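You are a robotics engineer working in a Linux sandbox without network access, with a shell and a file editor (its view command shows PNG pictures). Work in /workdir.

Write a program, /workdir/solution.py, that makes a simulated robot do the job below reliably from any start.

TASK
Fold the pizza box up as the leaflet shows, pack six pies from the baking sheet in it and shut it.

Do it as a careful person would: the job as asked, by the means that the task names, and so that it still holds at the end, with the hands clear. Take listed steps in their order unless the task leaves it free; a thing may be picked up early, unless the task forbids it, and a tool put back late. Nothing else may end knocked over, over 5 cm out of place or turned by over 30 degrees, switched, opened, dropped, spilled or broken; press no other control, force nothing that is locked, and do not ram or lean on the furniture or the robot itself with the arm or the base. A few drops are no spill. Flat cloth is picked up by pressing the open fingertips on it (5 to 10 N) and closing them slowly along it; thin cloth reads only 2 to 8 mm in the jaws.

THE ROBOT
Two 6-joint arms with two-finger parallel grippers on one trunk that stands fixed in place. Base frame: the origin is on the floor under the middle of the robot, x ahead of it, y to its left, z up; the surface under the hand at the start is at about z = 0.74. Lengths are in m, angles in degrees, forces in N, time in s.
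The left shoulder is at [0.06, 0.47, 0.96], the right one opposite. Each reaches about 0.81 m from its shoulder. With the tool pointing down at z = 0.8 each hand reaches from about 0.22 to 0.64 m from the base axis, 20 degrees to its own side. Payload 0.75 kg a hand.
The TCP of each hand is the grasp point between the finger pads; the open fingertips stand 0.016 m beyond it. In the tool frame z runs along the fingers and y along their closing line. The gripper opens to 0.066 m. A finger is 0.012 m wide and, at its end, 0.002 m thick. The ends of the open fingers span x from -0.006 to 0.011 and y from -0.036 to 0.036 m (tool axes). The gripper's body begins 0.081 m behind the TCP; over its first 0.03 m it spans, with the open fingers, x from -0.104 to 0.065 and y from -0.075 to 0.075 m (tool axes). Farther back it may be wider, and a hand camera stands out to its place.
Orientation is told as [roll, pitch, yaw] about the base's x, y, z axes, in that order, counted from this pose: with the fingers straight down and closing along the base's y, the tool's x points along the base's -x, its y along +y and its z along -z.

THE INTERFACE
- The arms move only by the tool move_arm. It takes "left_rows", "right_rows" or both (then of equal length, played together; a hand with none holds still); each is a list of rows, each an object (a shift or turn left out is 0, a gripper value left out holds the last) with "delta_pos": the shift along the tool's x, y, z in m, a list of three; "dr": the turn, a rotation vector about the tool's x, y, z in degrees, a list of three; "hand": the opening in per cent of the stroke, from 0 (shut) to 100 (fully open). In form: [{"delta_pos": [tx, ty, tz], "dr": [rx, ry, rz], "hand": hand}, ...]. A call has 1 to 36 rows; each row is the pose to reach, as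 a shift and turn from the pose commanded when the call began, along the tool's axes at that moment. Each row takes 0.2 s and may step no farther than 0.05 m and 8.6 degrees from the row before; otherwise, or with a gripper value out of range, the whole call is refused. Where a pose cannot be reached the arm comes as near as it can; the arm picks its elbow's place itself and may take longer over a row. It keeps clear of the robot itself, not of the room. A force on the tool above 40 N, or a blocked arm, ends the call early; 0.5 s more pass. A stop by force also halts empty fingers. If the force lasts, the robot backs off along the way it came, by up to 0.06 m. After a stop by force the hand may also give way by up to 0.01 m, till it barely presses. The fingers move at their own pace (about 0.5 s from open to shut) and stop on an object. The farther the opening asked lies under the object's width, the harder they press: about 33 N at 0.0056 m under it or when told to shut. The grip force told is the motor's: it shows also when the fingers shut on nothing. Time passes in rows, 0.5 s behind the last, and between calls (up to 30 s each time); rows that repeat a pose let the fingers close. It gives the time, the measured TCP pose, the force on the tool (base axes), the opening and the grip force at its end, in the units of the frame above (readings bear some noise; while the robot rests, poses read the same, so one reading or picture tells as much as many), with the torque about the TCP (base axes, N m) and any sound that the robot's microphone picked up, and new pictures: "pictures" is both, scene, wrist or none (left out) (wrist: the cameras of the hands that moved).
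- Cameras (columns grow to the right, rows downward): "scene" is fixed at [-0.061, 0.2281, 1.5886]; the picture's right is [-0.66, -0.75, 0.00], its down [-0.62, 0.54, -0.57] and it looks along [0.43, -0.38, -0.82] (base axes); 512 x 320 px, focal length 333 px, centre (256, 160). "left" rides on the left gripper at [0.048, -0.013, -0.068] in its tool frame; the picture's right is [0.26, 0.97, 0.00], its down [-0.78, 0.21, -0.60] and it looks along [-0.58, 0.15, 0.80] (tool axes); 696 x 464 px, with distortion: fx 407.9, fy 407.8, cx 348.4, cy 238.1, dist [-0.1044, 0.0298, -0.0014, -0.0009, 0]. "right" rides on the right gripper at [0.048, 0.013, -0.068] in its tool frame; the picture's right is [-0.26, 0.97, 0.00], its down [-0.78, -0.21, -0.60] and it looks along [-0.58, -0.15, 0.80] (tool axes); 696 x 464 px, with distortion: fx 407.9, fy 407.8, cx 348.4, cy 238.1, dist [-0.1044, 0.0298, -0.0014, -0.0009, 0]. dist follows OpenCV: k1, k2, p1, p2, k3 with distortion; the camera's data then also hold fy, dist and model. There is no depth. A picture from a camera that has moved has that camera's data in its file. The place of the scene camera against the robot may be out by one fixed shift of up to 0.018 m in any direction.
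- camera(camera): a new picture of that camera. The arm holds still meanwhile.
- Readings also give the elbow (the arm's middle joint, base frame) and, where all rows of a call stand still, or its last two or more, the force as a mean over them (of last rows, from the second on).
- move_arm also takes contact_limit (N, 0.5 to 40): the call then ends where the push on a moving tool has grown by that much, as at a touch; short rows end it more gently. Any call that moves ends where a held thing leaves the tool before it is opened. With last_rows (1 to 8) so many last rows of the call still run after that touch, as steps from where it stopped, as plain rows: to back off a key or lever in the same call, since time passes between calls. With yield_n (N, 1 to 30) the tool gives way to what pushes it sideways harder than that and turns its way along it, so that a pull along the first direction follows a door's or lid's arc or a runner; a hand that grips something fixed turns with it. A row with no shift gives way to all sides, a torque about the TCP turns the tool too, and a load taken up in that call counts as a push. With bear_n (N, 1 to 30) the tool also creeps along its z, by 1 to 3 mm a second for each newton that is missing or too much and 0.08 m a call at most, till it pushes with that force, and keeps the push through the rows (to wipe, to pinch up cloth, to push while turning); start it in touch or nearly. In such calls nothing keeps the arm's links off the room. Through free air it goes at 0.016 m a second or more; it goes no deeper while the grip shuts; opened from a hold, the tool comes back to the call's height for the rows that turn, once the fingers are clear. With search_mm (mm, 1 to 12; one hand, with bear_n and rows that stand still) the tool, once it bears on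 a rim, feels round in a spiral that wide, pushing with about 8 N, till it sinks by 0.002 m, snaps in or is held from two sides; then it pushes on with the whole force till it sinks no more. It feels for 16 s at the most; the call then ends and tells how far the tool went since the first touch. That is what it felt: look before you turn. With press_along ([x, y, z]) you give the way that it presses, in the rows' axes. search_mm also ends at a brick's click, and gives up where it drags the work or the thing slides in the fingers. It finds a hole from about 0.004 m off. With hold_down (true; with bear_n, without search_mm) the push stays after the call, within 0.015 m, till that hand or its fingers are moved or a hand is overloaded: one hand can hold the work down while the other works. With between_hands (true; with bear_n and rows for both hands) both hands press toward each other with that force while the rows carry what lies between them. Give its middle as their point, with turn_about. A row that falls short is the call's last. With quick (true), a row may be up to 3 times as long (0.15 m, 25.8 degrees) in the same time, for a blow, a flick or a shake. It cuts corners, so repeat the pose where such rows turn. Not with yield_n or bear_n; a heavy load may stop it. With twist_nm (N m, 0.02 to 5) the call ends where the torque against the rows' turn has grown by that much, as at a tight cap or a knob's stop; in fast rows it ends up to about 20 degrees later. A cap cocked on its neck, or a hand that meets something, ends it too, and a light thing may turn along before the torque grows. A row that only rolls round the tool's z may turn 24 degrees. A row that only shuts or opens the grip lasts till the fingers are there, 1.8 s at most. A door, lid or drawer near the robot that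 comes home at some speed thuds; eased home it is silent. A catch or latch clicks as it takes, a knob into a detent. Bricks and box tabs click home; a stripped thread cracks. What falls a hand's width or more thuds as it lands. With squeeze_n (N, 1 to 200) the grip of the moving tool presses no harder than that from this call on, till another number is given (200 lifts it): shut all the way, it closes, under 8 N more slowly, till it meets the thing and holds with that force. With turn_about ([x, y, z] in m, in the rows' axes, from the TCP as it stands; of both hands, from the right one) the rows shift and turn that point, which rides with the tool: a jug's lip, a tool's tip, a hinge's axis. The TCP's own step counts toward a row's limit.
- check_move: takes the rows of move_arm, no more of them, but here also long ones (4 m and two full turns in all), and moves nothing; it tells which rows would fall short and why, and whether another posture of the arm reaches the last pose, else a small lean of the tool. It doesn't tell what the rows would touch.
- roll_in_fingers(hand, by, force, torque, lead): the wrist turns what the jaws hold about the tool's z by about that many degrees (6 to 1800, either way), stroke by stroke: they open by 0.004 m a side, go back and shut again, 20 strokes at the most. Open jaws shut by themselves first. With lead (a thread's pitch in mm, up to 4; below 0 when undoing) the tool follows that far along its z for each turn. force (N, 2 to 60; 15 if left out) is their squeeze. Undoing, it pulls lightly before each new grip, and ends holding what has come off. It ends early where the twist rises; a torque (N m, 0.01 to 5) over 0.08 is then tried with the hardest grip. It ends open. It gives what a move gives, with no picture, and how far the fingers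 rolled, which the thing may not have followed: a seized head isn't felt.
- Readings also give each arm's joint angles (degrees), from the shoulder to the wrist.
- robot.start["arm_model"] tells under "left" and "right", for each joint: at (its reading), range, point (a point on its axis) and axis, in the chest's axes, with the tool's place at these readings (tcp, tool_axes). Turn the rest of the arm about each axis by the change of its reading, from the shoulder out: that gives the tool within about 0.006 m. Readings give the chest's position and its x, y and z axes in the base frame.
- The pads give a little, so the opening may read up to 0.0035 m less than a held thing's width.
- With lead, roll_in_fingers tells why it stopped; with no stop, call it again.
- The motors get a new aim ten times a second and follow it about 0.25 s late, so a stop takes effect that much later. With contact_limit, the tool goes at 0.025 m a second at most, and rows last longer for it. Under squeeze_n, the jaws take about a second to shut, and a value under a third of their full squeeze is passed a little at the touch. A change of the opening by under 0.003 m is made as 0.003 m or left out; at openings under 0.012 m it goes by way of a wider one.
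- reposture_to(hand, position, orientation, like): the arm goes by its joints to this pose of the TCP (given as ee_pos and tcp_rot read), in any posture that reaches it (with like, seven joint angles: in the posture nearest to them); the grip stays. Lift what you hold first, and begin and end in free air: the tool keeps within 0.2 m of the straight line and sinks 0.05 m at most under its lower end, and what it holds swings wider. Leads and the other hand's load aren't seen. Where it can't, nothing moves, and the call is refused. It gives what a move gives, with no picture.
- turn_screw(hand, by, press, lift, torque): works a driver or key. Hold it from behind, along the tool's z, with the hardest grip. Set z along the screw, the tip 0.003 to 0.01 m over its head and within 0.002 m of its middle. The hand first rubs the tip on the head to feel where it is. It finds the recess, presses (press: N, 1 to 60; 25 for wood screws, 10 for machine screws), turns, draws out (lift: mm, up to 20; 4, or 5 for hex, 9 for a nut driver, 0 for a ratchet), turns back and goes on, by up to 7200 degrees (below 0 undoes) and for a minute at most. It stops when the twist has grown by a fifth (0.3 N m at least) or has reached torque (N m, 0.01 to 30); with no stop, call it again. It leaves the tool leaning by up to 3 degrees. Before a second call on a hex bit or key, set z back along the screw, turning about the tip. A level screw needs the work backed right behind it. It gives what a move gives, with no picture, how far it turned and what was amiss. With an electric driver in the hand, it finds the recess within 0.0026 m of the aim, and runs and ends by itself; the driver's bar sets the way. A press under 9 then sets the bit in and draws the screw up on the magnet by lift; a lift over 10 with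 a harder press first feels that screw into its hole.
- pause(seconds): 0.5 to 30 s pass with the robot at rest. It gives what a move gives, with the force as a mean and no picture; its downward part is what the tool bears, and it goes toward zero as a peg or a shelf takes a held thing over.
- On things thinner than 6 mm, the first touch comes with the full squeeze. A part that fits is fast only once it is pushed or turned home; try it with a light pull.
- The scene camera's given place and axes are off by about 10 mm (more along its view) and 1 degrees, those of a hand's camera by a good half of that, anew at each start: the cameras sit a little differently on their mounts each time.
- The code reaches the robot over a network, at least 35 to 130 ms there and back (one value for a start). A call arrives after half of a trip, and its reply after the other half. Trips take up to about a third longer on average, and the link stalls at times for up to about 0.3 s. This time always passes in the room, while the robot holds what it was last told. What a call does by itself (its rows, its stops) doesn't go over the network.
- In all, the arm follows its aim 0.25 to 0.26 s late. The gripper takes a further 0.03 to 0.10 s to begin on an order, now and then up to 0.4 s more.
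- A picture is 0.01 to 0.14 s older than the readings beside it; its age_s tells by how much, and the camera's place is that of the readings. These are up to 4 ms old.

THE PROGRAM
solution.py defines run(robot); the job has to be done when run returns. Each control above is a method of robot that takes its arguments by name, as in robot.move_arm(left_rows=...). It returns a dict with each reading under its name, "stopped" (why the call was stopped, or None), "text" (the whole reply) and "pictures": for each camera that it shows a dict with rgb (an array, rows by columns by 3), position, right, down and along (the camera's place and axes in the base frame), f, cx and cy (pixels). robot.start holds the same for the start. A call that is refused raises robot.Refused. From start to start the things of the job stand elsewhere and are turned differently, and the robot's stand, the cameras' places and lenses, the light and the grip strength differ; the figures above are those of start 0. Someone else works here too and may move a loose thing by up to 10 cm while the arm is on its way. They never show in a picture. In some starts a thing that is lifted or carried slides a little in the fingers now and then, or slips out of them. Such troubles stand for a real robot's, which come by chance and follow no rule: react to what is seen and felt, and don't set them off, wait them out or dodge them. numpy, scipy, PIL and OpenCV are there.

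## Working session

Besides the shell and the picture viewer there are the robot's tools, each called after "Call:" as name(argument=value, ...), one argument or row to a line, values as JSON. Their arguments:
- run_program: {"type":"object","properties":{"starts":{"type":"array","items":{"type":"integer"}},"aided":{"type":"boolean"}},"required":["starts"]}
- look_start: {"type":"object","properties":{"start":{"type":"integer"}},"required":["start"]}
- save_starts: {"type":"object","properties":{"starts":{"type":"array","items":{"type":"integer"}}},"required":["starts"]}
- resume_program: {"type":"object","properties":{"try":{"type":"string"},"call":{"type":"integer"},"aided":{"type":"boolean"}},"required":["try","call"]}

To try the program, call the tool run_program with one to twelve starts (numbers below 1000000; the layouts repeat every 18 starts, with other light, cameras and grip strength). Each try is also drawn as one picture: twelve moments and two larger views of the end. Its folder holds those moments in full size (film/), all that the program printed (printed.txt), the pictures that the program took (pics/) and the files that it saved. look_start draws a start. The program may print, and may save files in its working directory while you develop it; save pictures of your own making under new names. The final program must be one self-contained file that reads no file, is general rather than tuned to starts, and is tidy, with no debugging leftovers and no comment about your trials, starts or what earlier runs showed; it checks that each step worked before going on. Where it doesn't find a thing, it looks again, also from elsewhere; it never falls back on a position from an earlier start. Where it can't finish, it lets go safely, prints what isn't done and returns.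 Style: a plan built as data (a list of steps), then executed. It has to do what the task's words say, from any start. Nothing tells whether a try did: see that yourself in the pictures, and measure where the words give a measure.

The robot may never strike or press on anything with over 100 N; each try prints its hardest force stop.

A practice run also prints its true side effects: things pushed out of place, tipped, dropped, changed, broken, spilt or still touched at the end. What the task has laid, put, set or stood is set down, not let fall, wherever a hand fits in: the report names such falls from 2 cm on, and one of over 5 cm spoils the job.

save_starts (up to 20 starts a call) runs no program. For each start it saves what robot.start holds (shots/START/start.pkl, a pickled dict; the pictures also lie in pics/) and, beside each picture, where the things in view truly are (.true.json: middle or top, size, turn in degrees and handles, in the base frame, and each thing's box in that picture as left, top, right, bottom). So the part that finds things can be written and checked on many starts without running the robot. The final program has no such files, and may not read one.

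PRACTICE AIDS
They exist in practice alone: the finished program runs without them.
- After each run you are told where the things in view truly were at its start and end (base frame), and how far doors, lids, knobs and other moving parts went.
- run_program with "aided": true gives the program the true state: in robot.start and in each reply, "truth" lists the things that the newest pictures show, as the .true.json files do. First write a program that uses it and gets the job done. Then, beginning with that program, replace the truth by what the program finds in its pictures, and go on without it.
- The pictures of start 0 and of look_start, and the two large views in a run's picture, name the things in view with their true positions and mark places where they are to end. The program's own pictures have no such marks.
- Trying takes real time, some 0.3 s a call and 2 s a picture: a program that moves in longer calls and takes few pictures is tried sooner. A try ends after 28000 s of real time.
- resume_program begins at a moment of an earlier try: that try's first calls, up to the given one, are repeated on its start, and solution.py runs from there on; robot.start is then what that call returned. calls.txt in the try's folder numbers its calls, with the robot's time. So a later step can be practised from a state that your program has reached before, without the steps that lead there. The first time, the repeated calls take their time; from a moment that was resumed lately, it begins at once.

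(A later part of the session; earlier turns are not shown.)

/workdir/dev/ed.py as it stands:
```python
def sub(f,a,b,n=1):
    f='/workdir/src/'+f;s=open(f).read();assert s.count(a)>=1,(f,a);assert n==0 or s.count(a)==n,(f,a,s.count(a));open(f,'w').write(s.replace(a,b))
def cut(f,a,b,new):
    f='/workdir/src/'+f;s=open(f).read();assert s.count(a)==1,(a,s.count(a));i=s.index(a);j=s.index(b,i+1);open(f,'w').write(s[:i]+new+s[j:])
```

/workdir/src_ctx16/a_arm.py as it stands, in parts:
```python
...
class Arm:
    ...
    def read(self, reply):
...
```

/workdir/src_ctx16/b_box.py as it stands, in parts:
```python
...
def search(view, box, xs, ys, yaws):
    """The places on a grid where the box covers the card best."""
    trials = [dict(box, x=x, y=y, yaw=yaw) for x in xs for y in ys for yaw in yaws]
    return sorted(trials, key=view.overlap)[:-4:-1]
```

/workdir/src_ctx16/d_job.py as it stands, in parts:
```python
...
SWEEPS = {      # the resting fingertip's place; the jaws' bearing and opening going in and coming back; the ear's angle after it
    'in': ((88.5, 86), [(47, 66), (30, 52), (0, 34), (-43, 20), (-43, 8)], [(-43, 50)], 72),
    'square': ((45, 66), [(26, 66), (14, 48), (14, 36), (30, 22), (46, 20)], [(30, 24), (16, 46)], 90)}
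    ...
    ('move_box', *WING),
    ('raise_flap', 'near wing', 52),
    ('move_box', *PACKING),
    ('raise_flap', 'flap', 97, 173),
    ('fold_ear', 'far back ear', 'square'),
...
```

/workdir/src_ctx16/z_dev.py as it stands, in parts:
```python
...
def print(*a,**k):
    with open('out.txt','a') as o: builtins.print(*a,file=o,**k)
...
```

```bash
cd /workdir && cat > dev/ovr.py <<'E'
import re,glob,sys,numpy as np
name=sys.argv[1]
for f in sorted(sum([glob.glob(f'/workdir/runs/{r}_start*/out.txt') for r in sys.argv[2:]],[])):
    t=open(f).read();m=re.search(r'== raise_flap '+name+r'.*?\n(.*?)\n==',t,re.S)
    if not m: continue
    out=[];last=None;pre=None
    for l in m[1].split('\n'):
        o=re.match(r'   over in (\S+),(\S+) out (\S+),(\S+) .* w(\d+) .* a(\S+)',l)
        if o: last=(np.degrees(np.arctan2(float(o[4])-1.5,float(o[3]))),o[6],o[1],o[5])
        k=re.search(name+r'=(\d+)/(\S+)',l)
        if k and last: out.append(f'[{pre} in{last[2]} w{last[3]} max{last[1][:3]} est{.6*last[0]:.0f} saw{k[1]} true{k[2][:5]}]');last=None
        if k: pre=k[2][:2]
    print(f.split('/')[-2][1:].replace('_start','/'),*out)
E
python3 dev/ovr.py flap 080 081 079
```

```text
79/54 [33 in-4 w4 max123 est60 saw74 true72.5] [72 in-40 w6 max170 est102 saw103 true102.5]
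79/56 [44 in-20 w9 max153 est90 saw87 true87.1] [87 in-36 w6 max169 est101 saw100 true99.6]
79/57 [63 in-38 w8 max168 est101 saw103 true101.9]
79/58 [62 in-34 w9 max165 est100 saw99 true99.1]
79/62 [62 in-33 w8 max165 est98 saw101 true99.1]
79/66 [63 in-39 w7 max168 est100 saw102 true101.1]
79/67 [62 in-34 w8 max166 est98 saw101 true99.8]
79/68 [62 in-39 w7 max168 est100 saw101 true100.8]
79/69 [63 in-37 w7 max168 est99 saw102 true101.1]
79/71 [63 in-39 w7 max168 est100 saw102 true101.5]
80/54 [63 in-42 w6 max172 est103 saw104 true103.5]
80/55 [63 in-47 w6 max172 est103 saw114 true103.5]
80/59 [65 in-43 w6 max172 est103 saw104 true103.5]
80/76 [62 in-36 w9 max166 est101 saw101 true100.1]
80/78 [63 in-29 w8 max165 est99 saw100 true98.8]
80/79 [61 in-27 w8 max163 est95 saw99 true97.8]
80/81 [61 in-37 w9 max166 est100 saw102 true100.2]
80/82 [61 in-42 w6 max170 est101 saw104 true102.6]
80/83 [34 in-17 w11 max134 est83 saw77 true76.5] [76 in-41 w7 max171 est103 saw103 true102.7]
80/84 [36 in-21 w8 max150 est91 saw85 true83.9] [83 in-42 w6 max171 est101 saw97 true102.9]
80/88 [32 in-15 w10 max131 est77 saw74 true73.2] [73 in-40 w6 max171 est102 saw104 true103.0]
80/89 [54 in-33 w9 max162 est97 saw98 true97.5]
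81/102 [62 in-39 w8 max167 est99 saw100 true100.5]
81/103 [32 in-2 w10 max116 est38 saw69 true68.7] [68 in-37 w7 max169 est100 saw102 true101.3]
81/104 [62 in-43 w7 max171 est101 saw104 true103.2]
81/105 [50 in-29 w9 max160 est94 saw97 true95.9] [95 in-39 w7 max170 est100 saw103 true102.5]
81/106 [64 in-39 w6 max170 est102 saw103 true102.3]
81/107 [63 in-40 w6 max170 est101 saw113 true101.5]
81/91 [44 in-31 w11 max157 est95 saw98 true94.3]
81/92 [63 in-34 w8 max166 est101 saw100 true99.8]
81/93 [64 in-39 w7 max170 est102 saw104 true102.5]
81/97 [63 in-30 w8 max165 est97 saw100 true99.4]
81/98 [63 in-32 w8 max163 est97 saw96 true98.0] [98 in-40 w6 max172 est102 saw114 true103.6]
```

```bash
cd /workdir && python3 dev/ovr.py 'far wing' 080 081 | cut -c1-170
```

```text
80/54 [44 in-26 w13 max153 est87 saw104 true90.4] [90 in-45 w8 max170 est101 saw102 true101.7]
80/55 [64 in-33 w7 max172 est100 saw103 true103.4]
80/59 [66 in-37 w12 max166 est98 saw99 true99.2]
80/76 [64 in-40 w12 max163 est100 saw99 true98.8]
80/78 [42 in-33 w13 max151 est95 saw90 true91.4] [91 in-50 w11 max166 est102 saw99 true99.1]
80/79 [45 in-28 w8 max151 est96 saw89 true90.2] [90 in-43 w9 max166 est100 saw100 true99.2]
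80/81 [44 in-26 w14 max153 est86 saw94 true92.8] [92 in-42 w12 max167 est99 saw99 true99.1]
80/82 [65 in-38 w9 max170 est99 saw102 true101.7]
80/83 [58 in-31 w10 max161 est98 saw98 true97.2]
80/84 [43 in-26 w8 max152 est93 saw91 true90.4] [90 in-40 w9 max167 est99 saw103 true102.0]
80/88 [64 in-36 w8 max167 est100 saw101 true100.3]
80/89 [62 in-35 w7 max169 est99 saw101 true101.7]
81/102 [38 in-19 w7 max140 est89 saw82 true81.3] [81 in-39 w8 max167 est100 saw101 true100.8]
81/103 [47 in-33 w12 max153 est93 saw94 true93.1] [93 in-46 w8 max169 est101 saw101 true100.7]
81/104 [46 in-28 w11 max159 est91 saw95 true95.8]
81/105 [63 in-40 w8 max168 est100 saw101 true101.0]
81/106 [64 in-39 w8 max169 est100 saw102 true100.8]
81/107 [63 in-34 w8 max168 est98 saw101 true101.5]
81/91 [44 in-19 w13 max157 est78 saw92 true92.2] [92 in-33 w11 max168 est95 saw102 true101.6]
81/92 [61 in-42 w10 max164 est101 saw98 true97.7]
81/93 [65 in-37 w8 max168 est100 saw100 true100.3]
81/97 [58 in-32 w8 max158 est97 saw95 true95.2]
81/98 [47 in-23 w8 max151 est92 saw91 true90.5] [90 in-45 w8 max167 est101 saw100 true100.0]
```

```bash
cd /workdir && grep -h 'press tip' runs/0{79,80,81}_start*/out.txt | grep 'lid=9[0-9]' | sed 's/.*tip \[\(.*\)\] F.*/\1/' | awk '{print $3}' | sort | uniq -c | tr '\n' ' '; echo; for r in runs/081_start*; do sed -n '/== press_lid/,$p' $r/out.txt | grep look | head -2 | cut -d' ' -f3,6,7- | sed 's/err.*lid/lid/' | tr '\n' '|'; echo; done
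cd dev && python3 - <<'E'
from ed import *
f='d_job.py'
sub(f,"[(-43, 50)], 72)","[(-10, 58)], 72)")
sub(f,"('raise_flap', 'flap', 97, 173)","('raise_flap', 'flap', 100, 173)")
sub(f,"('raise_flap', 'near wing', 52)","('raise_flap', 'near wing', 55)")
E
cd ..; grep -h 'again' runs/081*/out.txt | sort | uniq -c; python3 dev/pries.py 081 | cut -c1-230
```

```text
      1 45.       7 46.      16 47.       4 48. 
sh0.74 395,-237,-2 lid=84/88.7|sh0.85 390,-235,-2 lid=89/91.7|
sh0.86 397,-230,-1 lid=82/88.7|sh0.85 397,-230,-1 lid=90/91.7|
sh0.82 405,-247,0 lid=83/88.6|sh0.83 406,-239,-0 lid=90/91.7|
sh0.70 405,-232,-1 lid=83/88.4|sh0.84 406,-222,-1 lid=90/91.8|
sh0.79 393,-232,-1 lid=82/87.9|sh0.83 388,-227,-1 lid=90/91.7|
sh0.81 403,-227,-1 lid=83/90.1|sh0.86 402,-227,-1 lid=89/91.7|
sh0.53 402,-223,6 lid=83/75.7|sh0.56 399,-215,-9 lid=82/80.3|
sh0.70 399,-236,-2 lid=83/87.6|sh0.86 403,-227,-2 lid=90/91.7|
sh0.74 396,-238,-4 lid=84/86.2|sh0.82 394,-228,-1 lid=90/92.2|
sh0.71 390,-235,-4 lid=84/86.1|sh0.83 392,-225,-0 lid=90/92.4|
sh0.82 404,-233,-1 lid=85/88.8|sh0.83 403,-240,-1 lid=88/91.7|

      1    again: the box is not found
      1    again: the lid does not stay down
start102 far side: 11(l35) 66 106 B86 B91 | near side: 20 73 103 B86 B90 | top: 44 72 100 [saw 48/58] B78 | far wing: 16(l35) ! ! 61 63 B81 B101 | near wing: 64 107 | flap: 60 107 B100
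start103 far side: 18(l43) 71 ! 103 B87 | near side: 9(l26) 56 ! 30 88 B81 B90 | top: 44 73 99 [saw 50/58] B87 [saw 73/82] | far wing: 53 ! 82 ! B93 B101 | near wing: 18(l40) 73 103 | flap: 60 [saw 41/33] B69 B101
start104 far side: 19(l41) 82 ! B84 B89 | near side: 58 88 B85 B91 | top: 42 71 99 B82 | far wing: 51 ! 82 ! B96 | near wing: 26 79 106 | flap: 59 107 B103
start105 far side: 21 78 ! B82 ! B92 | near side: 25 85 B84 B90 | top: 42 71 98 B82 | far wing: 26 ! 78 108 B101 | near wing: 62 105 | flap: 56 87 B96 B102
start106 far side: 16(l33) ! 17(l4) 77 ! B76 B88 | near side: 27 100 B84 B90 | top: 42 71 98 B80 | far wing: 5(l19) 60 ! 109 B101 | near wing: ! 0(l-3) 14(l32) [saw 6/14] 78 104 | flap: 8(l25) 64 110 B102
start107 far side: 16(l33) 74 ! [saw 48/42] B81 B86 | near side: 52 101 B87 | top: 41 70 99 [saw 50/58] B88 | far wing: 7(l19) 58 ! 108 B102 | near wing: 15(l33) [saw 0/15] 75 101 | flap: 56 ! 108 B102 [saw 113/102]
start91 far side: 55 85 B83 B88 | near side: ! 0(l-3) 5(l20) 64 101 B87 | top: 42 70 99 B83 | far wing: 17(l37) ! 78 ! B92 B102 | near wing: 50 80 107 | flap: 54 [saw 38/29] 78 B94
start92 far side: 11(l33) 66 99 B83 B92 | near side: 56 105 B83 B92 | top: 45 90 B79 | far wing: 17(l33) ! ! 64 105 B98 | near wing: 12(l32) [saw 6/12] 62 109 | flap: 14(l33) 70 108 B100
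start93 far side: 61 105 B92 | near side: 52 87 B81 B92 | top: 44 74 96 B82 | far wing: 64 ! 111 B100 | near wing: ! 0(l-3) 20 83 103 | flap: 59 110 B102
start97 far side: 16(l36) 70 B80 B89 | near side: 9(l27) 17(l27) 69 B74 B89 | top: 14(l48) 60 98 [saw 37/57] 112 [saw 56/66] B84 [saw 73/80] | far wing: 17(l34) ! 65 100 B95 | near wing: 52 74 104 | flap: 56 107 B99
start98 far side: 17(l36) 72 B73 B89 | near side: 0(l12) 0(l12) 8(l27) 13(l21) 65 105 B85 B87 | top: 42 72 101 B61 B78 | far wing: 13(l34) ! 59 83 B90 B100 | near wing: 17(l40) [saw 2/17] 74 106 | flap: 56 [saw 38/30] 108 B98 B104
start99 far side: 56 91 B87 B91 | near side: 55 92 B84 B92
```

```bash
cd /workdir; cat final.sh; cat build.sh; ls; ls src
```

```text
#!/bin/sh
# final.sh : solution.py without the development helpers
cd /workdir; cat src/[a-y]_*.py | grep -v '# DEV' > solution.py; python3 -c "import ast;ast.parse(open('solution.py').read())"
#!/bin/sh
# build.sh [experiment.py] : solution.py with the development helpers
cd /workdir; cat src/[a-y]_*.py src/z_dev.py "$@" > solution.py; python3 -c "import ast;ast.parse(open('solution.py').read())"
build.sh
dev
exp
final.sh
pics
runs
shots
solution.py
src
src_ctx10
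src_ctx11
src_ctx12
src_ctx13
src_ctx14
src_ctx15
src_ctx16
start0
a_arm.py
b_box.py
c_cal.py
d_job.py
z_dev.py
```

```bash
cd /workdir; cat src/d_job.py
```

```text
# ------------------------------------------------------------------ the job

ON_TABLE = dict(z=1.5, roll=.3, pitch=.3)
BLANK_MIDDLE, BLANK_GYRATION = -90, 190     # of the flat card's area, along the box
CREASES = {     # where a flap is pinched along its crease, and the way the camera looks meanwhile
    'far side': (-70, Y), 'near side': (70, Y), 'top': (0, X), 'front': (0, X), 'flap': (0, X),
    'far wing': (25, -Y), 'near wing': (-40, -Y)}
PINCHES = {     # the force of that pinch, the pull inward, and how far the flap lags behind the hand
    'far side': (15, 7, -6), 'near side': (15, 7, -6), 'top': (5.5, 5, 8), 'front': (16, 5, 0), 'flap': (15, 7, -6),
    'far wing': (16.5, 9, -6), 'near wing': (16.5, 9, -6)}

ROLL = [    # the inner fingertip out from the front crease and its height, the opening, and the push
    [(-24, 63, 60, 1), (-49, 56, 60, 3), (-49, 47, 60, 9), (-48, 39, 58, 9)],
    [(-48, 36, 44, 6), (-64, 28, 38, 5), (-60, 18, 31, 3)]]

SWEEPS = {      # the resting fingertip's place; the jaws' bearing and opening going in and coming back; the ear's angle after it
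    'in': ((88.5, 86), [(47, 66), (30, 52), (0, 34), (-43, 20), (-43, 8)], [(-10, 58)], 72),
    'square': ((45, 66), [(26, 66), (14, 48), (14, 36), (30, 22), (46, 20)], [(30, 24), (16, 46)], 90)}

LIFT = [    # angles of the back wall, the lid and its flap, and how long they are held
    (30, 0, 85, 0), (60, 0, 75, 0), (90, 6, 58, 10), (50, 20, 70, 0), (30, 63, 60, 8), (26, 24, 95, 0), (22, 20, 114, 1)]

SHUT = [    # angles of the back wall and the lid, the fingertip's place across and along the lid, and the hand's swing about it
    (15, 15, -70, 165, 0), (25, 22, -70, 165, 0), (40, 28, -75, 145, 0), (58, 40, -78, 100, 0), (68, 50, -78, 93, 0),
    (68, 50, -78, 93, 24), (68, 50, -37, 93, 24), (80, 52, -37, 95, 24), (91, 55, -38, 96, 24), (91, 55, -68, 96, 24)]
BEHIND_LID = hand_at(400, -560, 1050, -60)
HIGH_UP = [(340, -400, 1090, 90, 20), (280, -200, 1050, 0, 20)]

SLOTS = [(-57, -39), (57, -39), (0, -60), (57, 41), (-57, 41), (0, 19)]     # the pies' places in the box
RELAYS = [np.array([x, y]) for x in range(340, 450, 20) for y in range(-90, 60, 20)]
PIE_VIEWS = [('left', (340, 260, 1090, -90, 20)), ('left', (280, 20, 1040, 0, 5)), ('left', (280, 260, 1090, -90, 5)),
             ('right', HIGH_UP[0]), ('right', HIGH_UP[1]), ('right', (280, -100, 1090, -45, 5))]
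PIE_GRIP, PIE_SQUEEZE = 10, 4      # the fingertips' height above the table, and their force
TILTS = {'right': (0, 16, -14), 'left': (0, 12, 22, 30, 37, -12)}
PALM = [(x, s * y, -97) for x, y in ((61, 20), (25, 75), (-25, 75), (-108, 20)) for s in (1, -1)]
PLANK = [160, 833]                  # how far forward and how high the robot's body reaches


def astride(C, sign, inset, height, lean, width=STROKE):
    """The hand with one fingertip so far short of C's origin, and the other one out along C's x."""
    return C @ shift(-inset, 0, height) @ turn(Y, -lean) @ shift(width / 2) @ turn(Z, 90 * sign) @ DOWN


class Job:
    def __init__(self, robot):
        self.robot, self.left, self.right = robot, Arm(robot, 'left'), Arm(robot, 'right')
        self.box = self.table = self.station = self.play = self.grasp = None

    # -------------------------------------------------------------- looking

    def survey(self):
        """Find the blank, and with it how the arms and their cameras truly stand."""
        self.left.swing(PARK['left'])
        for _ in range(3):
            series = []
            for arm in (self.right, self.left):
                series.append([])
                for place in SURVEY[arm.side]:
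                    arm.swing(hand_at(*place))
                    series[-1].append(View(arm, arm.shoot()))
                arm.swing(ASIDE[arm.side])
            self.box = calibrate(series)
            if self.box:
                self.table = self.box['z']
                return
        raise Trouble('the blank was not found')

    def locate(self, views, hinges):
        """Fit the box to the pictures, starting from what is known. Gives the share of its lines that fit, and the box."""
        known = dict(self.box, z=self.table, roll=0, pitch=0)
        hinges = {**{name: 8 for name in list(PANELS)[1:] if abs(known[name]) > 8}, **hinges}
        spread, results = dict(x=10, y=10, yaw=3, **hinges), []
        rough = climb(views, known, spread)
        for start in [known, rough] + [climb(views, dict(rough, x=rough['x'] + x, y=rough['y'] + y), dict(spread, x=1, y=1))
                                       for x, y in ((0, 8), (0, -8), (8, 0), (-8, 0))]:
            box, share, _ = fit(views, start, start, dict(spread, **ON_TABLE))
            results.append((share + 2 * np.mean([view.overlap(box) for view in views]), share, box))
        _, share, box = max(results, key=lambda result: result[0])
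        return share, dict(box, **{name: max(box[name], 0.) for name in hinges if not name.endswith(' ear')})

    def look(self, place, hinges={}):
        """Bring the box's place and its angles up to date with a picture from place(), a pose that follows the box."""
        for sought in range(3):
            self.right.swing(place())
            view = View(self.right, self.right.shoot())
            share, box = self.locate([view], hinges)
            report(self, view, box, share, hinges)     # DEV
            if apart(box_pose(box), self.level())[0] < 20 and (share > .5 or sought):
                self.box = box
                return view
            if self.find_box(hinges) > .7 and sought:
                return view
        raise Trouble('the box is not found')

    def find_box(self, hinges):
        """Seek the box all round its last place, with pictures from high up. Gives the share of its lines that fit."""
        views, known = [], dict(self.box, z=self.table, roll=0, pitch=0)
        for place in HIGH_UP:
            self.right.swing(hand_at(*place))
            views.append(View(self.right, self.right.shoot()))
        steps = np.arange(-125, 126, 25)
        starts = search(views[0], known, known['x'] + steps, known['y'] + steps, known['yaw'] + np.arange(-40, 41, 10))
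        self.box = max((climb(views, start, dict(x=20, y=20, yaw=8, **hinges)) for start in starts),
                       key=lambda box: sum(view.overlap(box) for view in views))
        share, self.box = self.locate(views, hinges)
        report(self, views[-1], self.box, share, hinges)     # DEV
        return share

    def level(self):
        return box_pose(dict(self.box, z=self.table, roll=0, pitch=0))

    def overview(self, end, hinges={}):
        """Look along the box toward its front (end 1) or its back (-1)."""
        return self.look(lambda: self.level() @ hand_at(0, -20 * end, 165, 90 * end), hinges)

    def crease(self, name, along=0.):
        """A frame on the table under a crease of a panel lying flat: x points out over the flap."""
        panel = PANELS[name]
        F = frames(dict(self.box, z=self.table, roll=0, pitch=0))[panel.parent]
        out = F[:3, :3] @ panel.out
        return shift(*carry(F, panel.middle + along * panel.axis - 1.5 * Z)) @ turn(Z, np.degrees(np.arctan2(out[1], out[0])))

    def edge(self, name):
        """How far out and how high the end of a flap stands from its crease."""
        if name == 'front':
            return self.profile(name, 'top', 1.5) + [1.5, -1.5]
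        end = 'lip' if name == 'top' else name
        return self.profile(name, end, PANELS[end].length, 0) - [0, 1.5]

    def profile(self, crease, name, along, face=-1.5, **angles):
        """How far out from a crease and how high a point of a panel is, so far along its outer face."""
        panel, F = PANELS[name], frames(dict(self.box, z=self.table, roll=0, pitch=0, **angles))[name]
        return carry(inv(self.crease(crease)) @ F, panel.middle + panel.out * along + face * Z)[[0, 2]]

    # -------------------------------------------------------------- folding with one hand

    def over(self, name, height, lean=0., inset=7., width=STROKE):
        """The right hand open above a flap, one fingertip inside the crease; and which finger that is."""
        along, way = CREASES[name]
        C = self.crease(name, along)
        sign = np.sign(C[:3, 1] @ box_pose(self.box)[:3, :3] @ way)
        return astride(C, sign, inset, height, lean, width), sign

    def inspect(self, name, most=180):
        """Measure a flap's angle, known to be that at the most; from well inside its crease if it stands steeply."""
        inset = 105 if self.box[name] > 65 and name != 'top' else 7
        self.look(lambda: self.over(name, 125, 0, inset)[0], {name: 4})
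        self.box[name] = min(self.box[name], most)

    def bent(self, name, angle, held=False):
        """Note that a crease has been bent that far: it keeps about six tenths of it."""
        self.box[name] = max(self.box[name], .6 * angle - 9 * (not held))

    def pry(self, name, firmer):
        """Hold the card down inside the crease, pinch the flap's end lightly, and roll the hand over the fingertip."""
        arm, C, sign = self.right, self.crease(name), self.over(name, 0)[1]
        (out, high), axis, inward, start = self.edge(name), C[:3, 1], -C[:3, 0], self.box[name]
        low = high < 6 or start < 28 and name not in ('top', 'front')
        lean, roll = -1.7 * low, min(52, 86 - start)
        squeeze, pull, give = PINCHES[name]
        squeeze, pull = (squeeze + firmer * (pull > 5), pull) if start < 20 else (squeeze, 5)
        clear = max(4 + np.hypot(out, high * low), self.profile(name, 'lip', 47)[0] - 3 if name == 'front' else 0)
        inset = min(12, STROKE - clear)
        width, shut = inset + clear, inset + out - 18
        arm.travel([self.over(name, height, lean, inset - aside, width)[0]
                    for height, aside in ((110, 5), (60, 5), (22, 2))], width)
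        arm.settle(self.over(name, 6, lean, inset, width)[0], width, step=8, within=1.5)
        arm.press(21, 3 * inward)
        going = arm.bear(21, [(shift(*(clear - out) / 2 * min(t, 1) * inward), shut) for t in 2 * ramp(8)], 3 * inward, squeeze_n=5.5)
        show(self, name, 'close')     # DEV
        if going and low:       # down to the table, where the outer fingertip has the whole edge to hold
            dip = np.degrees(((arm.finger(-sign) - arm.finger(sign))[2] + 3.7) / arm.width)
            going = arm.bear(21, [(about(arm.finger(sign), axis, max(dip, 0)), None)] * 3, 5 * inward, squeeze_n=4)
        marks = [mark for mark in (0, 3, 6, 9, 12, 15, 19, 24, 30, 37, 44) if mark < roll - 3] + [roll]
        for before, after in zip(marks, marks[1:]):
            drag = .8 * inward * (pull > 5 and after < 35)
            if name == 'top':       # a hard pull would break the inner wall's crease instead
                drag = 1.2 * inward * (before > 18)
                pull += np.clip(.6 * (5 + arm.force @ inward), -3, 1.5) * (before > 3 and start < 20)
            steps = [(shift(*drag * t) @ about(arm.finger(sign), axis, (before - after) * t), None) for t in ramp(2 + (after > 24))]
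            limit = squeeze + 1.5 - 11.5 * np.sin(np.radians(before)) if before else 8.5     # leaning adds to the pinch
            if not (going and arm.bear(22, steps, pull * inward, squeeze_n=max(min(squeeze, limit), 5.5))):
                break
            if VERBOSE > 100: show(self, name, 'r')     # DEV
            if arm.width < shut + 2 and start < 12:
                self.box[name] = max(start, .6 * (start + before) - 9)
                break
            self.bent(name, start + after - give)
        else:
            arm.read(self.robot.pause(seconds=10))
            self.bent(name, start + roll - give, True)
        show(self, name, 'roll')     # DEV
        self.let_go(C, sign)

    def let_go(self, C, sign):
        """Open the jaws and right the hand while the flap springs back, then leave inward and upward."""
        arm = self.right
        lean = np.degrees(np.arcsin(arm.pose[:3, 2] @ C[:3, 0]))
        arm.bear(10, [(shift(*-2 * sign * arm.pose[:3, 1]), arm.width + 3.5)] * 4)
        arm.pivot(10, sign, C[:3, 1], max(lean - 12, 0), min(arm.width + 26, STROKE))
        arm.ease([(shift(*(10 * Z - 3 * C[:3, 0]) * t), None) for t in ramp(3)])
        arm.rise(100)

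    def overbend(self, name, goal):
        """Hold the card down well inside the crease, and push the flap over with the other finger."""
        arm, C, sign = self.right, self.crease(name), self.over(name, 0)[1]
        out, lean = self.edge(name)[0], 42
        inset = min(STROKE - out - 5, norm(self.edge(name)) * (.86 if name == 'top' else 1.06))
        width = min(inset + out + 8, STROKE)
        angle = min(goal, 105 + 60 * inset / norm(self.edge(name)))     # as far as the finger has a lever
        arm.travel([self.over(name, height, 0, inset, width)[0] for height in (100, 60, 22)], width)
        arm.settle(self.over(name, 6, 2, inset, width)[0], width, step=8)
        arm.press(17)
        show(self, name, 'press')     # DEV
        arm.pivot(17, sign, -C[:3, 1], 10, inset + 6)
        arm.pivot(17, sign, -C[:3, 1], lean - 12)
        show(self, name, 'lean')     # DEV
        for _ in range(5):
            out, _, high = carry(inv(C), arm.finger(-sign)) - 1.5 * Z
            slant = np.radians(180 - min(angle + 8, goal) - 9 * (name == 'top'))
            gap = (out * np.sin(slant) + high * np.cos(slant) - 1.5) / np.sin(slant + np.radians(lean))
            if gap < 1.5 or arm.width < 9:
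                break
            arm.pivot(17, sign, Z, 0, max(arm.width - np.clip(gap, 3.2, 13), 6))
            show(self, name, 'over')     # DEV
        arm.read(self.robot.pause(seconds=12))
        out, _, high = carry(inv(C), arm.finger(-sign)) - 1.5 * Z
        self.bent(name, np.degrees(np.arctan2(high, out)), True)
        arm.pivot(17, sign, Z, 0, inset + 12)
        arm.pivot(17, sign, C[:3, 1], lean - 8)
        show(self, name, 'back')     # DEV
        arm.ease([(shift(z=8 * t), None) for t in ramp(3)])
        arm.rise(90)

    def raise_flap(self, name, rest, goal=None):
        """Bend a flap up from flat, and on to the goal if there is one, till it springs back no farther than to rest."""
        bends, most = 0, 180
        for attempt in range(16):
            self.inspect(name, most)
            if self.box[name] > rest - 2 * max(bends - 1, 0):
                return
            if self.fetch_box():
                self.inspect(name, most)
            if goal is None or self.box[name] < 41:
                self.pry(name, (0, 0, -1.5, 1.5)[attempt % 4])
            else:
                self.overbend(name, goal + 3 * max(bends - 1, 0))
                bends, most = bends + 1, self.box[name] + 3
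        raise Trouble(f'the {name} does not stay up')

    def gripping(self, name, point, lift=0., way=Y):
        """The right hand coming down on a standing panel, its fingertips at a point of it."""
        F = frames(self.box)[name]
        across = F[:3, 2]
        down = unit(across * across[2] - Z)
< truncated lines 258-425 >
...t(z=20) @ T @ shift(z=-40)], 40)
        arm.settle(T, 40, step=12)
        arm.travel([T] * 4, 0, squeeze_n=200)
        if not .8 < arm.width < 9:
            raise Trouble('the left hand has missed the near side')
        arm.press(17)
        print('   hold', tilt, carry(inv(B), arm.pose[:3, 3]), arm.width, arm.force)     # DEV

    def free_box(self):
        arm = self.left
        arm.bear(3, [STILL] * 5)
        back = -arm.pose[:3, 2]
        arm.ease([(shift(), 30)] * 3 + [(shift(*(back * 60 + Z * 40) * t), None) for t in ramp(4)])
        arm.rise(60)
        arm.swing(PARK['left'])

    def lift_lid(self):
        """Lift the lid by its flap, and bend first the back wall's crease and then the lid's."""
        arm, spot = self.right, (45, -372, 0)
        before = np.array([self.box['back'], self.box['lid'], 92.])
        self.box['flap'] = 92
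        above, T = (self.gripping('flap', spot, lift, X) for lift in (80, 0))
        arm.swing(above)
        arm.travel([above], 44)
        arm.settle(T, 44)
        arm.travel([T] * 6, 0, squeeze_n=14)
        held = inv(frames(self.box)['flap']) @ shift(*-2 * self.level()[:3, 1]) @ T
        for *angles, wait in LIFT:
            path = [dict(self.box, **dict(zip(('back', 'lid', 'flap'), before + (angles - before) * t))) for t in ramp(10)]
            if not arm.travel([frames(box)['flap'] @ held for box in path], step=12, angle=3) and arm.width < .8:
                break
            if wait:
                arm.read(self.robot.pause(seconds=wait))
            before = np.array(angles)
            lidshow(self, angles)     # DEV
        arm.travel([arm.goal] * 3, 32, squeeze_n=200)
        arm.travel([shift(z=10) @ arm.goal @ shift(z=-85)], step=10)
        arm.rise(90)
        self.box.update(back=19, lid=25, flap=100)
        lidshow(self, 'free')     # DEV

    def raise_back(self):
        """Break the creases of the back wall and of the lid, which then stays half open."""
        for _ in range(3):
            self.overview(-1)
            self.hold_box()
            self.lift_lid()
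            self.free_box()
            self.look_inside()
            if self.box['back'] > 11 and self.box['lid'] > 8:
                return
        raise Trouble('the back wall does not stay up')

    def look_inside(self):
        return self.look(lambda: self.level() @ hand_at(-80, 20, 220, 0, 10), {'back': 8, 'lid': 8})

    def on_lid(self, back, lid, x, along, swing):
        """The open hand with one fingertip on the lid's outside, swung about it so far toward the near wing."""
        F, lean = frames(dict(self.box, back=back, lid=lid))['lid'], np.clip(138 - back - lid, 4, 50)
        under = np.sin(np.radians(max(105 - back - lid - lean, 0))) * (203 - along)
        hand = self.level()[:3, :3] @ rot(X, lean) @ rot(-Y, .75 * swing) @ rot(Z, 90 - swing) @ DOWN[:3, :3]
        return pose(hand, carry(F, [x, -157.3 - along, -4 - under])) @ shift(y=STROKE / 2)

    def guide_lid(self, stops):
        """Take the fingertip on the lid through these stops. False where the lid jams."""
        arm, stops = self.right, np.array(stops, float)
        for before, after in zip(stops[[0, *range(len(stops) - 1)]], stops):
            path = [(self.on_lid(*before + (after - before) * t), STROKE, None) for t in ramp(6)]
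            free = arm.follow(path, step=10, angle=4, squeeze_n=200) and apart(arm.pose, path[-1][0])[0] < 17
            lidshow(self, after)     # DEV
            print('      lag', apart(arm.pose, path[-1][0])[0])     # DEV
            if not free:
                return False
        return True

    def lower_lid(self):
        """Press the lid straight down. False if it stops short."""
        arm = self.right
        arm.travel([shift(z=-40) @ arm.goal], step=5)
        for force in (4, 8):
            arm.bear(force, [STILL] * 6)
        lidshow(self, 'down')     # DEV
        height = arm.pose[2, 3] - self.table
        arm.ease([(shift(z=10 * t), None) for t in ramp(5)])
        arm.rise(100 if height < 70 else 15)
        return height < 70

    def shut_lid(self):
        """Bring the lid over with one fingertip, and fold the near wing in with the other finger as it comes to the wall."""
        arm, start = self.right, self.on_lid(*SHUT[0]) @ shift(z=-90)
        self.hold_box()
        for place in (PARK['right'], BEHIND_LID, start):
            arm.swing(place)
        over = self.guide_lid(SHUT)
        self.free_box()
        if not (over and self.lower_lid()):
            arm.swing(self.on_lid(*SHUT[5]))
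            self.guide_lid(SHUT[5::-1])
            arm.travel([start])
            raise Trouble('the lid does not go down')
        self.box.update({'back': 87, 'lid': 83, 'flap': 92, 'near wing': 90, 'far wing': 90})

    def press_lid(self):
        """Press the lid home at its front edge, and see that it stays there with its wings and flap inside."""
        arm, height = self.right, np.inf
        for _ in range(4):
            view = self.overview(1, {'lid': 8})
            if 40 < height < 56 and self.box['back'] + self.box['lid'] > 168:
                break
            spot = self.level() @ hand_at(0, 70, 0)
            arm.swing(shift(z=130) @ spot)
            arm.travel([shift(z=100) @ spot], 0)
            arm.travel([shift(z=58) @ spot], step=5)
            arm.press(6)
            height = arm.pose[2, 3] - self.table
            lidshow(self, 'press')     # DEV
            arm.ease([(shift(z=12 * t), None) for t in ramp(12)])
            arm.rise(70)
            self.box.update(back=90, lid=90)
        else:
            raise Trouble('the lid does not stay down')
        for name in ('near wing', 'far wing', 'flap'):
            print('   out?', name, view.overlap(dict(self.box, **{name: 15})) - view.overlap(self.box))     # DEV
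            if view.overlap(dict(self.box, **{name: 15})) > view.overlap(self.box) + .01:
                raise Trouble(f'the {name} is left outside')

    # -------------------------------------------------------------- the pies

    def stance(self, arm, spot, tilt, others=()):
        """A way for a hand that leans so far to hold a pie at a spot, clear of other pies and of the robot's body; or None."""
        bearing = np.degrees(np.arctan2(*(spot - arm.points[0, :2])[::-1]))
        for off in (0, 25, -25, 50, -50, 75, -75):
            T = hand_at(*spot, self.table + PIE_GRIP, bearing + off, -tilt)
            fingers = carry(T, [(0, 38, -12), (0, -38, -12)])[:, :2]
            clear = (norm(np.maximum(carry(T, PALM)[:, ::2] - PLANK, 0), axis=1).min() > 32
                     and all(norm(fingers - pie, axis=1).min() > 38 for pie in others if norm(pie - spot) > 30)
                     and not any(self.in_box(finger, 114) for finger in fingers))
            if clear and all(arm.reaches(shift(z=lift) @ T, 34) for lift in (0, 75)):
                return T

    def tilt_for(self, arm, spots, others=()):
        """The least lean with which a hand can carry a pie level between these spots, or None."""
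        return next((tilt for tilt in TILTS[arm.side]
                     if all(self.stance(arm, spot, tilt, others) is not None for spot in spots)), None)

    def in_box(self, spot, reach=100):
        return abs(carry(inv(self.level()), [*spot, 0])[:2]).max() < reach

    def find_pies(self, count):
        """Look from one place after another till so many pies have been seen outside the box."""
        pies = []
        for side, place in PIE_VIEWS:
            arm = getattr(self, side)
            arm.swing(hand_at(*place))
            for pie in View(arm, arm.shoot()).pies(self.table + PIE_TOP):
                if not self.in_box(pie) and all(norm(pie - other) > 35 for other in pies):
                    pies.append(pie)
            arm.swing(PARK[side])
            if len(pies) >= count:
                break
        pieshow(self, arm, pies)     # DEV
        return sorted(pies, key=lambda pie: norm(pie - self.right.points[0, :2]))

    def take_pie(self, arm, spot, tilt, others):
        """Lift the pie that lies at about that spot. False if it is not there or does not stay in the hand."""
        T = self.stance(arm, spot, tilt, others)
        arm.swing(shift(z=75) @ T)
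        for _ in range(3):
            arm.travel([shift(z=50) @ T], STROKE)
            seen = sorted(View(arm, arm.shoot()).pies(self.table + PIE_TOP), key=lambda pie: norm(pie - T[:2, 3]))
            pieshow(self, arm, seen[:1])     # DEV
            if not seen or norm(seen[0] - spot) > 16:
                return False
            off = seen[0] - T[:2, 3]
            T = shift(*off) @ T
            if norm(off) < 9:
                break
        arm.settle(shift(z=26) @ T, step=12)
        arm.settle(T, step=8)
        arm.nudge([(shift(), 0)] * 8, squeeze_n=PIE_SQUEEZE)
        pieshow(self, arm, 'grip')     # DEV
        self.grasp = arm.pose[2, 3] - self.table
        if arm.width > 30 and arm.travel([shift(z=45) @ T], step=12) and arm.width > 30:
            return True
        arm.rise(40, STROKE, squeeze_n=200)
        return False

    def put_pie(self, arm, T, over):
        """Carry the pie, so far above the table, to T, and set it down there. False if it is lost on the way."""
        low = shift(z=self.table + self.grasp + 1.5 - T[2, 3]) @ T
        here = shift(z=low[2, 3] + over - arm.goal[2, 3]) @ arm.goal
        held = (arm.travel([between(here, shift(z=over) @ low, .15), shift(z=over) @ low], step=20)
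                and arm.settle(shift(z=28) @ low, step=12) and arm.settle(low, step=8))
        pieshow(self, arm, 'put')     # DEV
        arm.nudge([(shift(), 59)] * 5, squeeze_n=200)
        arm.rise(80)
        return held

    def relay(self, pie, spots, others):
        """The left hand sets a pie where the right one reaches it. Gives that spot, or None."""
        for spot in spots:
            tilt = self.tilt_for(self.left, [pie, spot], others)
            if tilt is not None and self.tilt_for(self.right, [spot], others) is not None:
                self.right.swing(PARK['right'])
                done = (self.take_pie(self.left, pie, tilt, others)
                        and self.put_pie(self.left, self.stance(self.left, spot, tilt, others), 42))
                self.left.swing(PARK['left'])
                return spot if done else None
        raise Trouble('a pie is out of reach')

    def packed(self):
        """Where pies lie in the box, in its own frame."""
        pies = [pie for pie in self.look_inside().pies(self.table + PIE_TOP) if self.in_box(pie)]
        pieshow(self, self.right, pies)     # DEV
        return [carry(inv(self.level()), [*pie, 0])[:2] for pie in pies]

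    def free_slot(self, inside):
        """The next place in the box with room for a pie and the fingers; any other if a stray pie is in the way."""
        def room(slot):
            return min([1] + [max(norm((other - slot) / [52, 66]), abs(other - slot)[0] / 50) for other in inside])
        return max(SLOTS + [(x, y) for y in range(-60, 51, 10) for x in range(-63, 64, 9)], key=room)

    def pack(self):
        """Bring the pies into the box one by one, and count them there."""
        waiting, sheet, vacated = [], [], []
        for _ in range(18):
            inside = self.packed()
            if len(inside) >= 6:
                return
            if not waiting:
                self.right.swing(PARK['right'])
                waiting = self.find_pies(6 - len(inside))
                sheet += waiting
                vacated = [spot for spot in vacated if all(norm(spot - pie) > 70 for pie in waiting)]
                if not waiting:
                    continue
            pie = waiting.pop(0)
            if self.tilt_for(self.right, [pie], waiting) is None:
                room = lambda spot: min(norm(spot - sheet, axis=1).min() - 64, carry(inv(self.level()), [*spot, 0])[1] - 108)
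                pie = self.relay(pie, vacated + sorted(RELAYS, key=room, reverse=True), waiting)
            else:
                vacated.append(pie)
            slot = self.free_slot(inside)
            tilt = pie is not None and self.tilt_for(self.right, [pie], waiting)
            if pie is None or not (self.take_pie(self.right, pie, tilt, waiting)
                                   and self.put_pie(self.right, self.level() @ hand_at(*slot, 0, 0, -tilt), 68)):
                waiting = []
        raise Trouble('not all six pies are in the box')

    # -------------------------------------------------------------- the plan

    def withdraw(self):
        """Open both hands and take them up and out of the way."""
        for arm in (self.right, self.left):
            with suppress(Trouble, self.robot.Refused):
                if apart(arm.pose, PARK[arm.side])[0] > 40:
                    arm.nudge([(shift(), arm.width + 25)] * 3, squeeze_n=200)
                    arm.rise(np.clip(930 - arm.pose[2, 3], 1, 120))
                    arm.swing(PARK[arm.side])

    def do(self, step, *details):
        """Carry out a step; if it goes wrong, find the box anew and give it a second go."""
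        try:
            getattr(self, step)(*details)
        except (Trouble, self.robot.Refused) as trouble:
            print('   again:', trouble)     # DEV
            if self.box is None:
                raise
            self.withdraw()
            self.find_box({})
            if step != 'press_lid':
                self.fetch_box()
            getattr(self, step)(*details)


# Where the box stands for the work (x, y, yaw), and how far it may stray from there
FLAT, WALLS = ((368, -300, -2), (60, 45, 90)), ((398, -320, 1), (23, 45, 10))
WING, PACKING = ((415, -320, 2), (23, 45, 10)), ((400, -235, 0), (23, 45, 10))

PLAN = [
    ('survey',),
    ('move_box', *FLAT),
    ('raise_flap', 'far side', 87, 153),
    ('move_box', *WALLS),
    ('raise_flap', 'near side', 87, 153),
    ('fold_ear', 'far back ear', 'in'),
    ('fold_ear', 'near back ear', 'in'),
    ('fold_ear', 'far front ear', 'in'),
    ('fold_ear', 'near front ear', 'in'),
    ('move_box', *WALLS),
    ('raise_flap', 'top', 65, 120),
    ('close_front',),
    ('move_box', *WALLS),
    ('raise_flap', 'far wing', 95, 168),
    ('move_box', *WING),
    ('raise_flap', 'near wing', 55),
    ('move_box', *PACKING),
    ('raise_flap', 'flap', 100, 173),
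    ('fold_ear', 'far back ear', 'square'),
    ('fold_ear', 'near back ear', 'square'),
    ('move_box', *PACKING),
    ('raise_back',),
    ('pack',),
    ('move_box', *PACKING),
    ('shut_lid',),
    ('press_lid',),
    ('withdraw',)]


def run(robot):
    job = Job(robot)
    for index, step in enumerate(PLAN):
        try:
            job.do(*step)
        except Exception as trouble:
            job.withdraw()
            print(f'Stopped: {trouble}. Not done:', ', '.join(' '.join(map(str, rest[:2])) for rest in PLAN[index:]))
            return
    print('The box is folded, packed and shut.')
```

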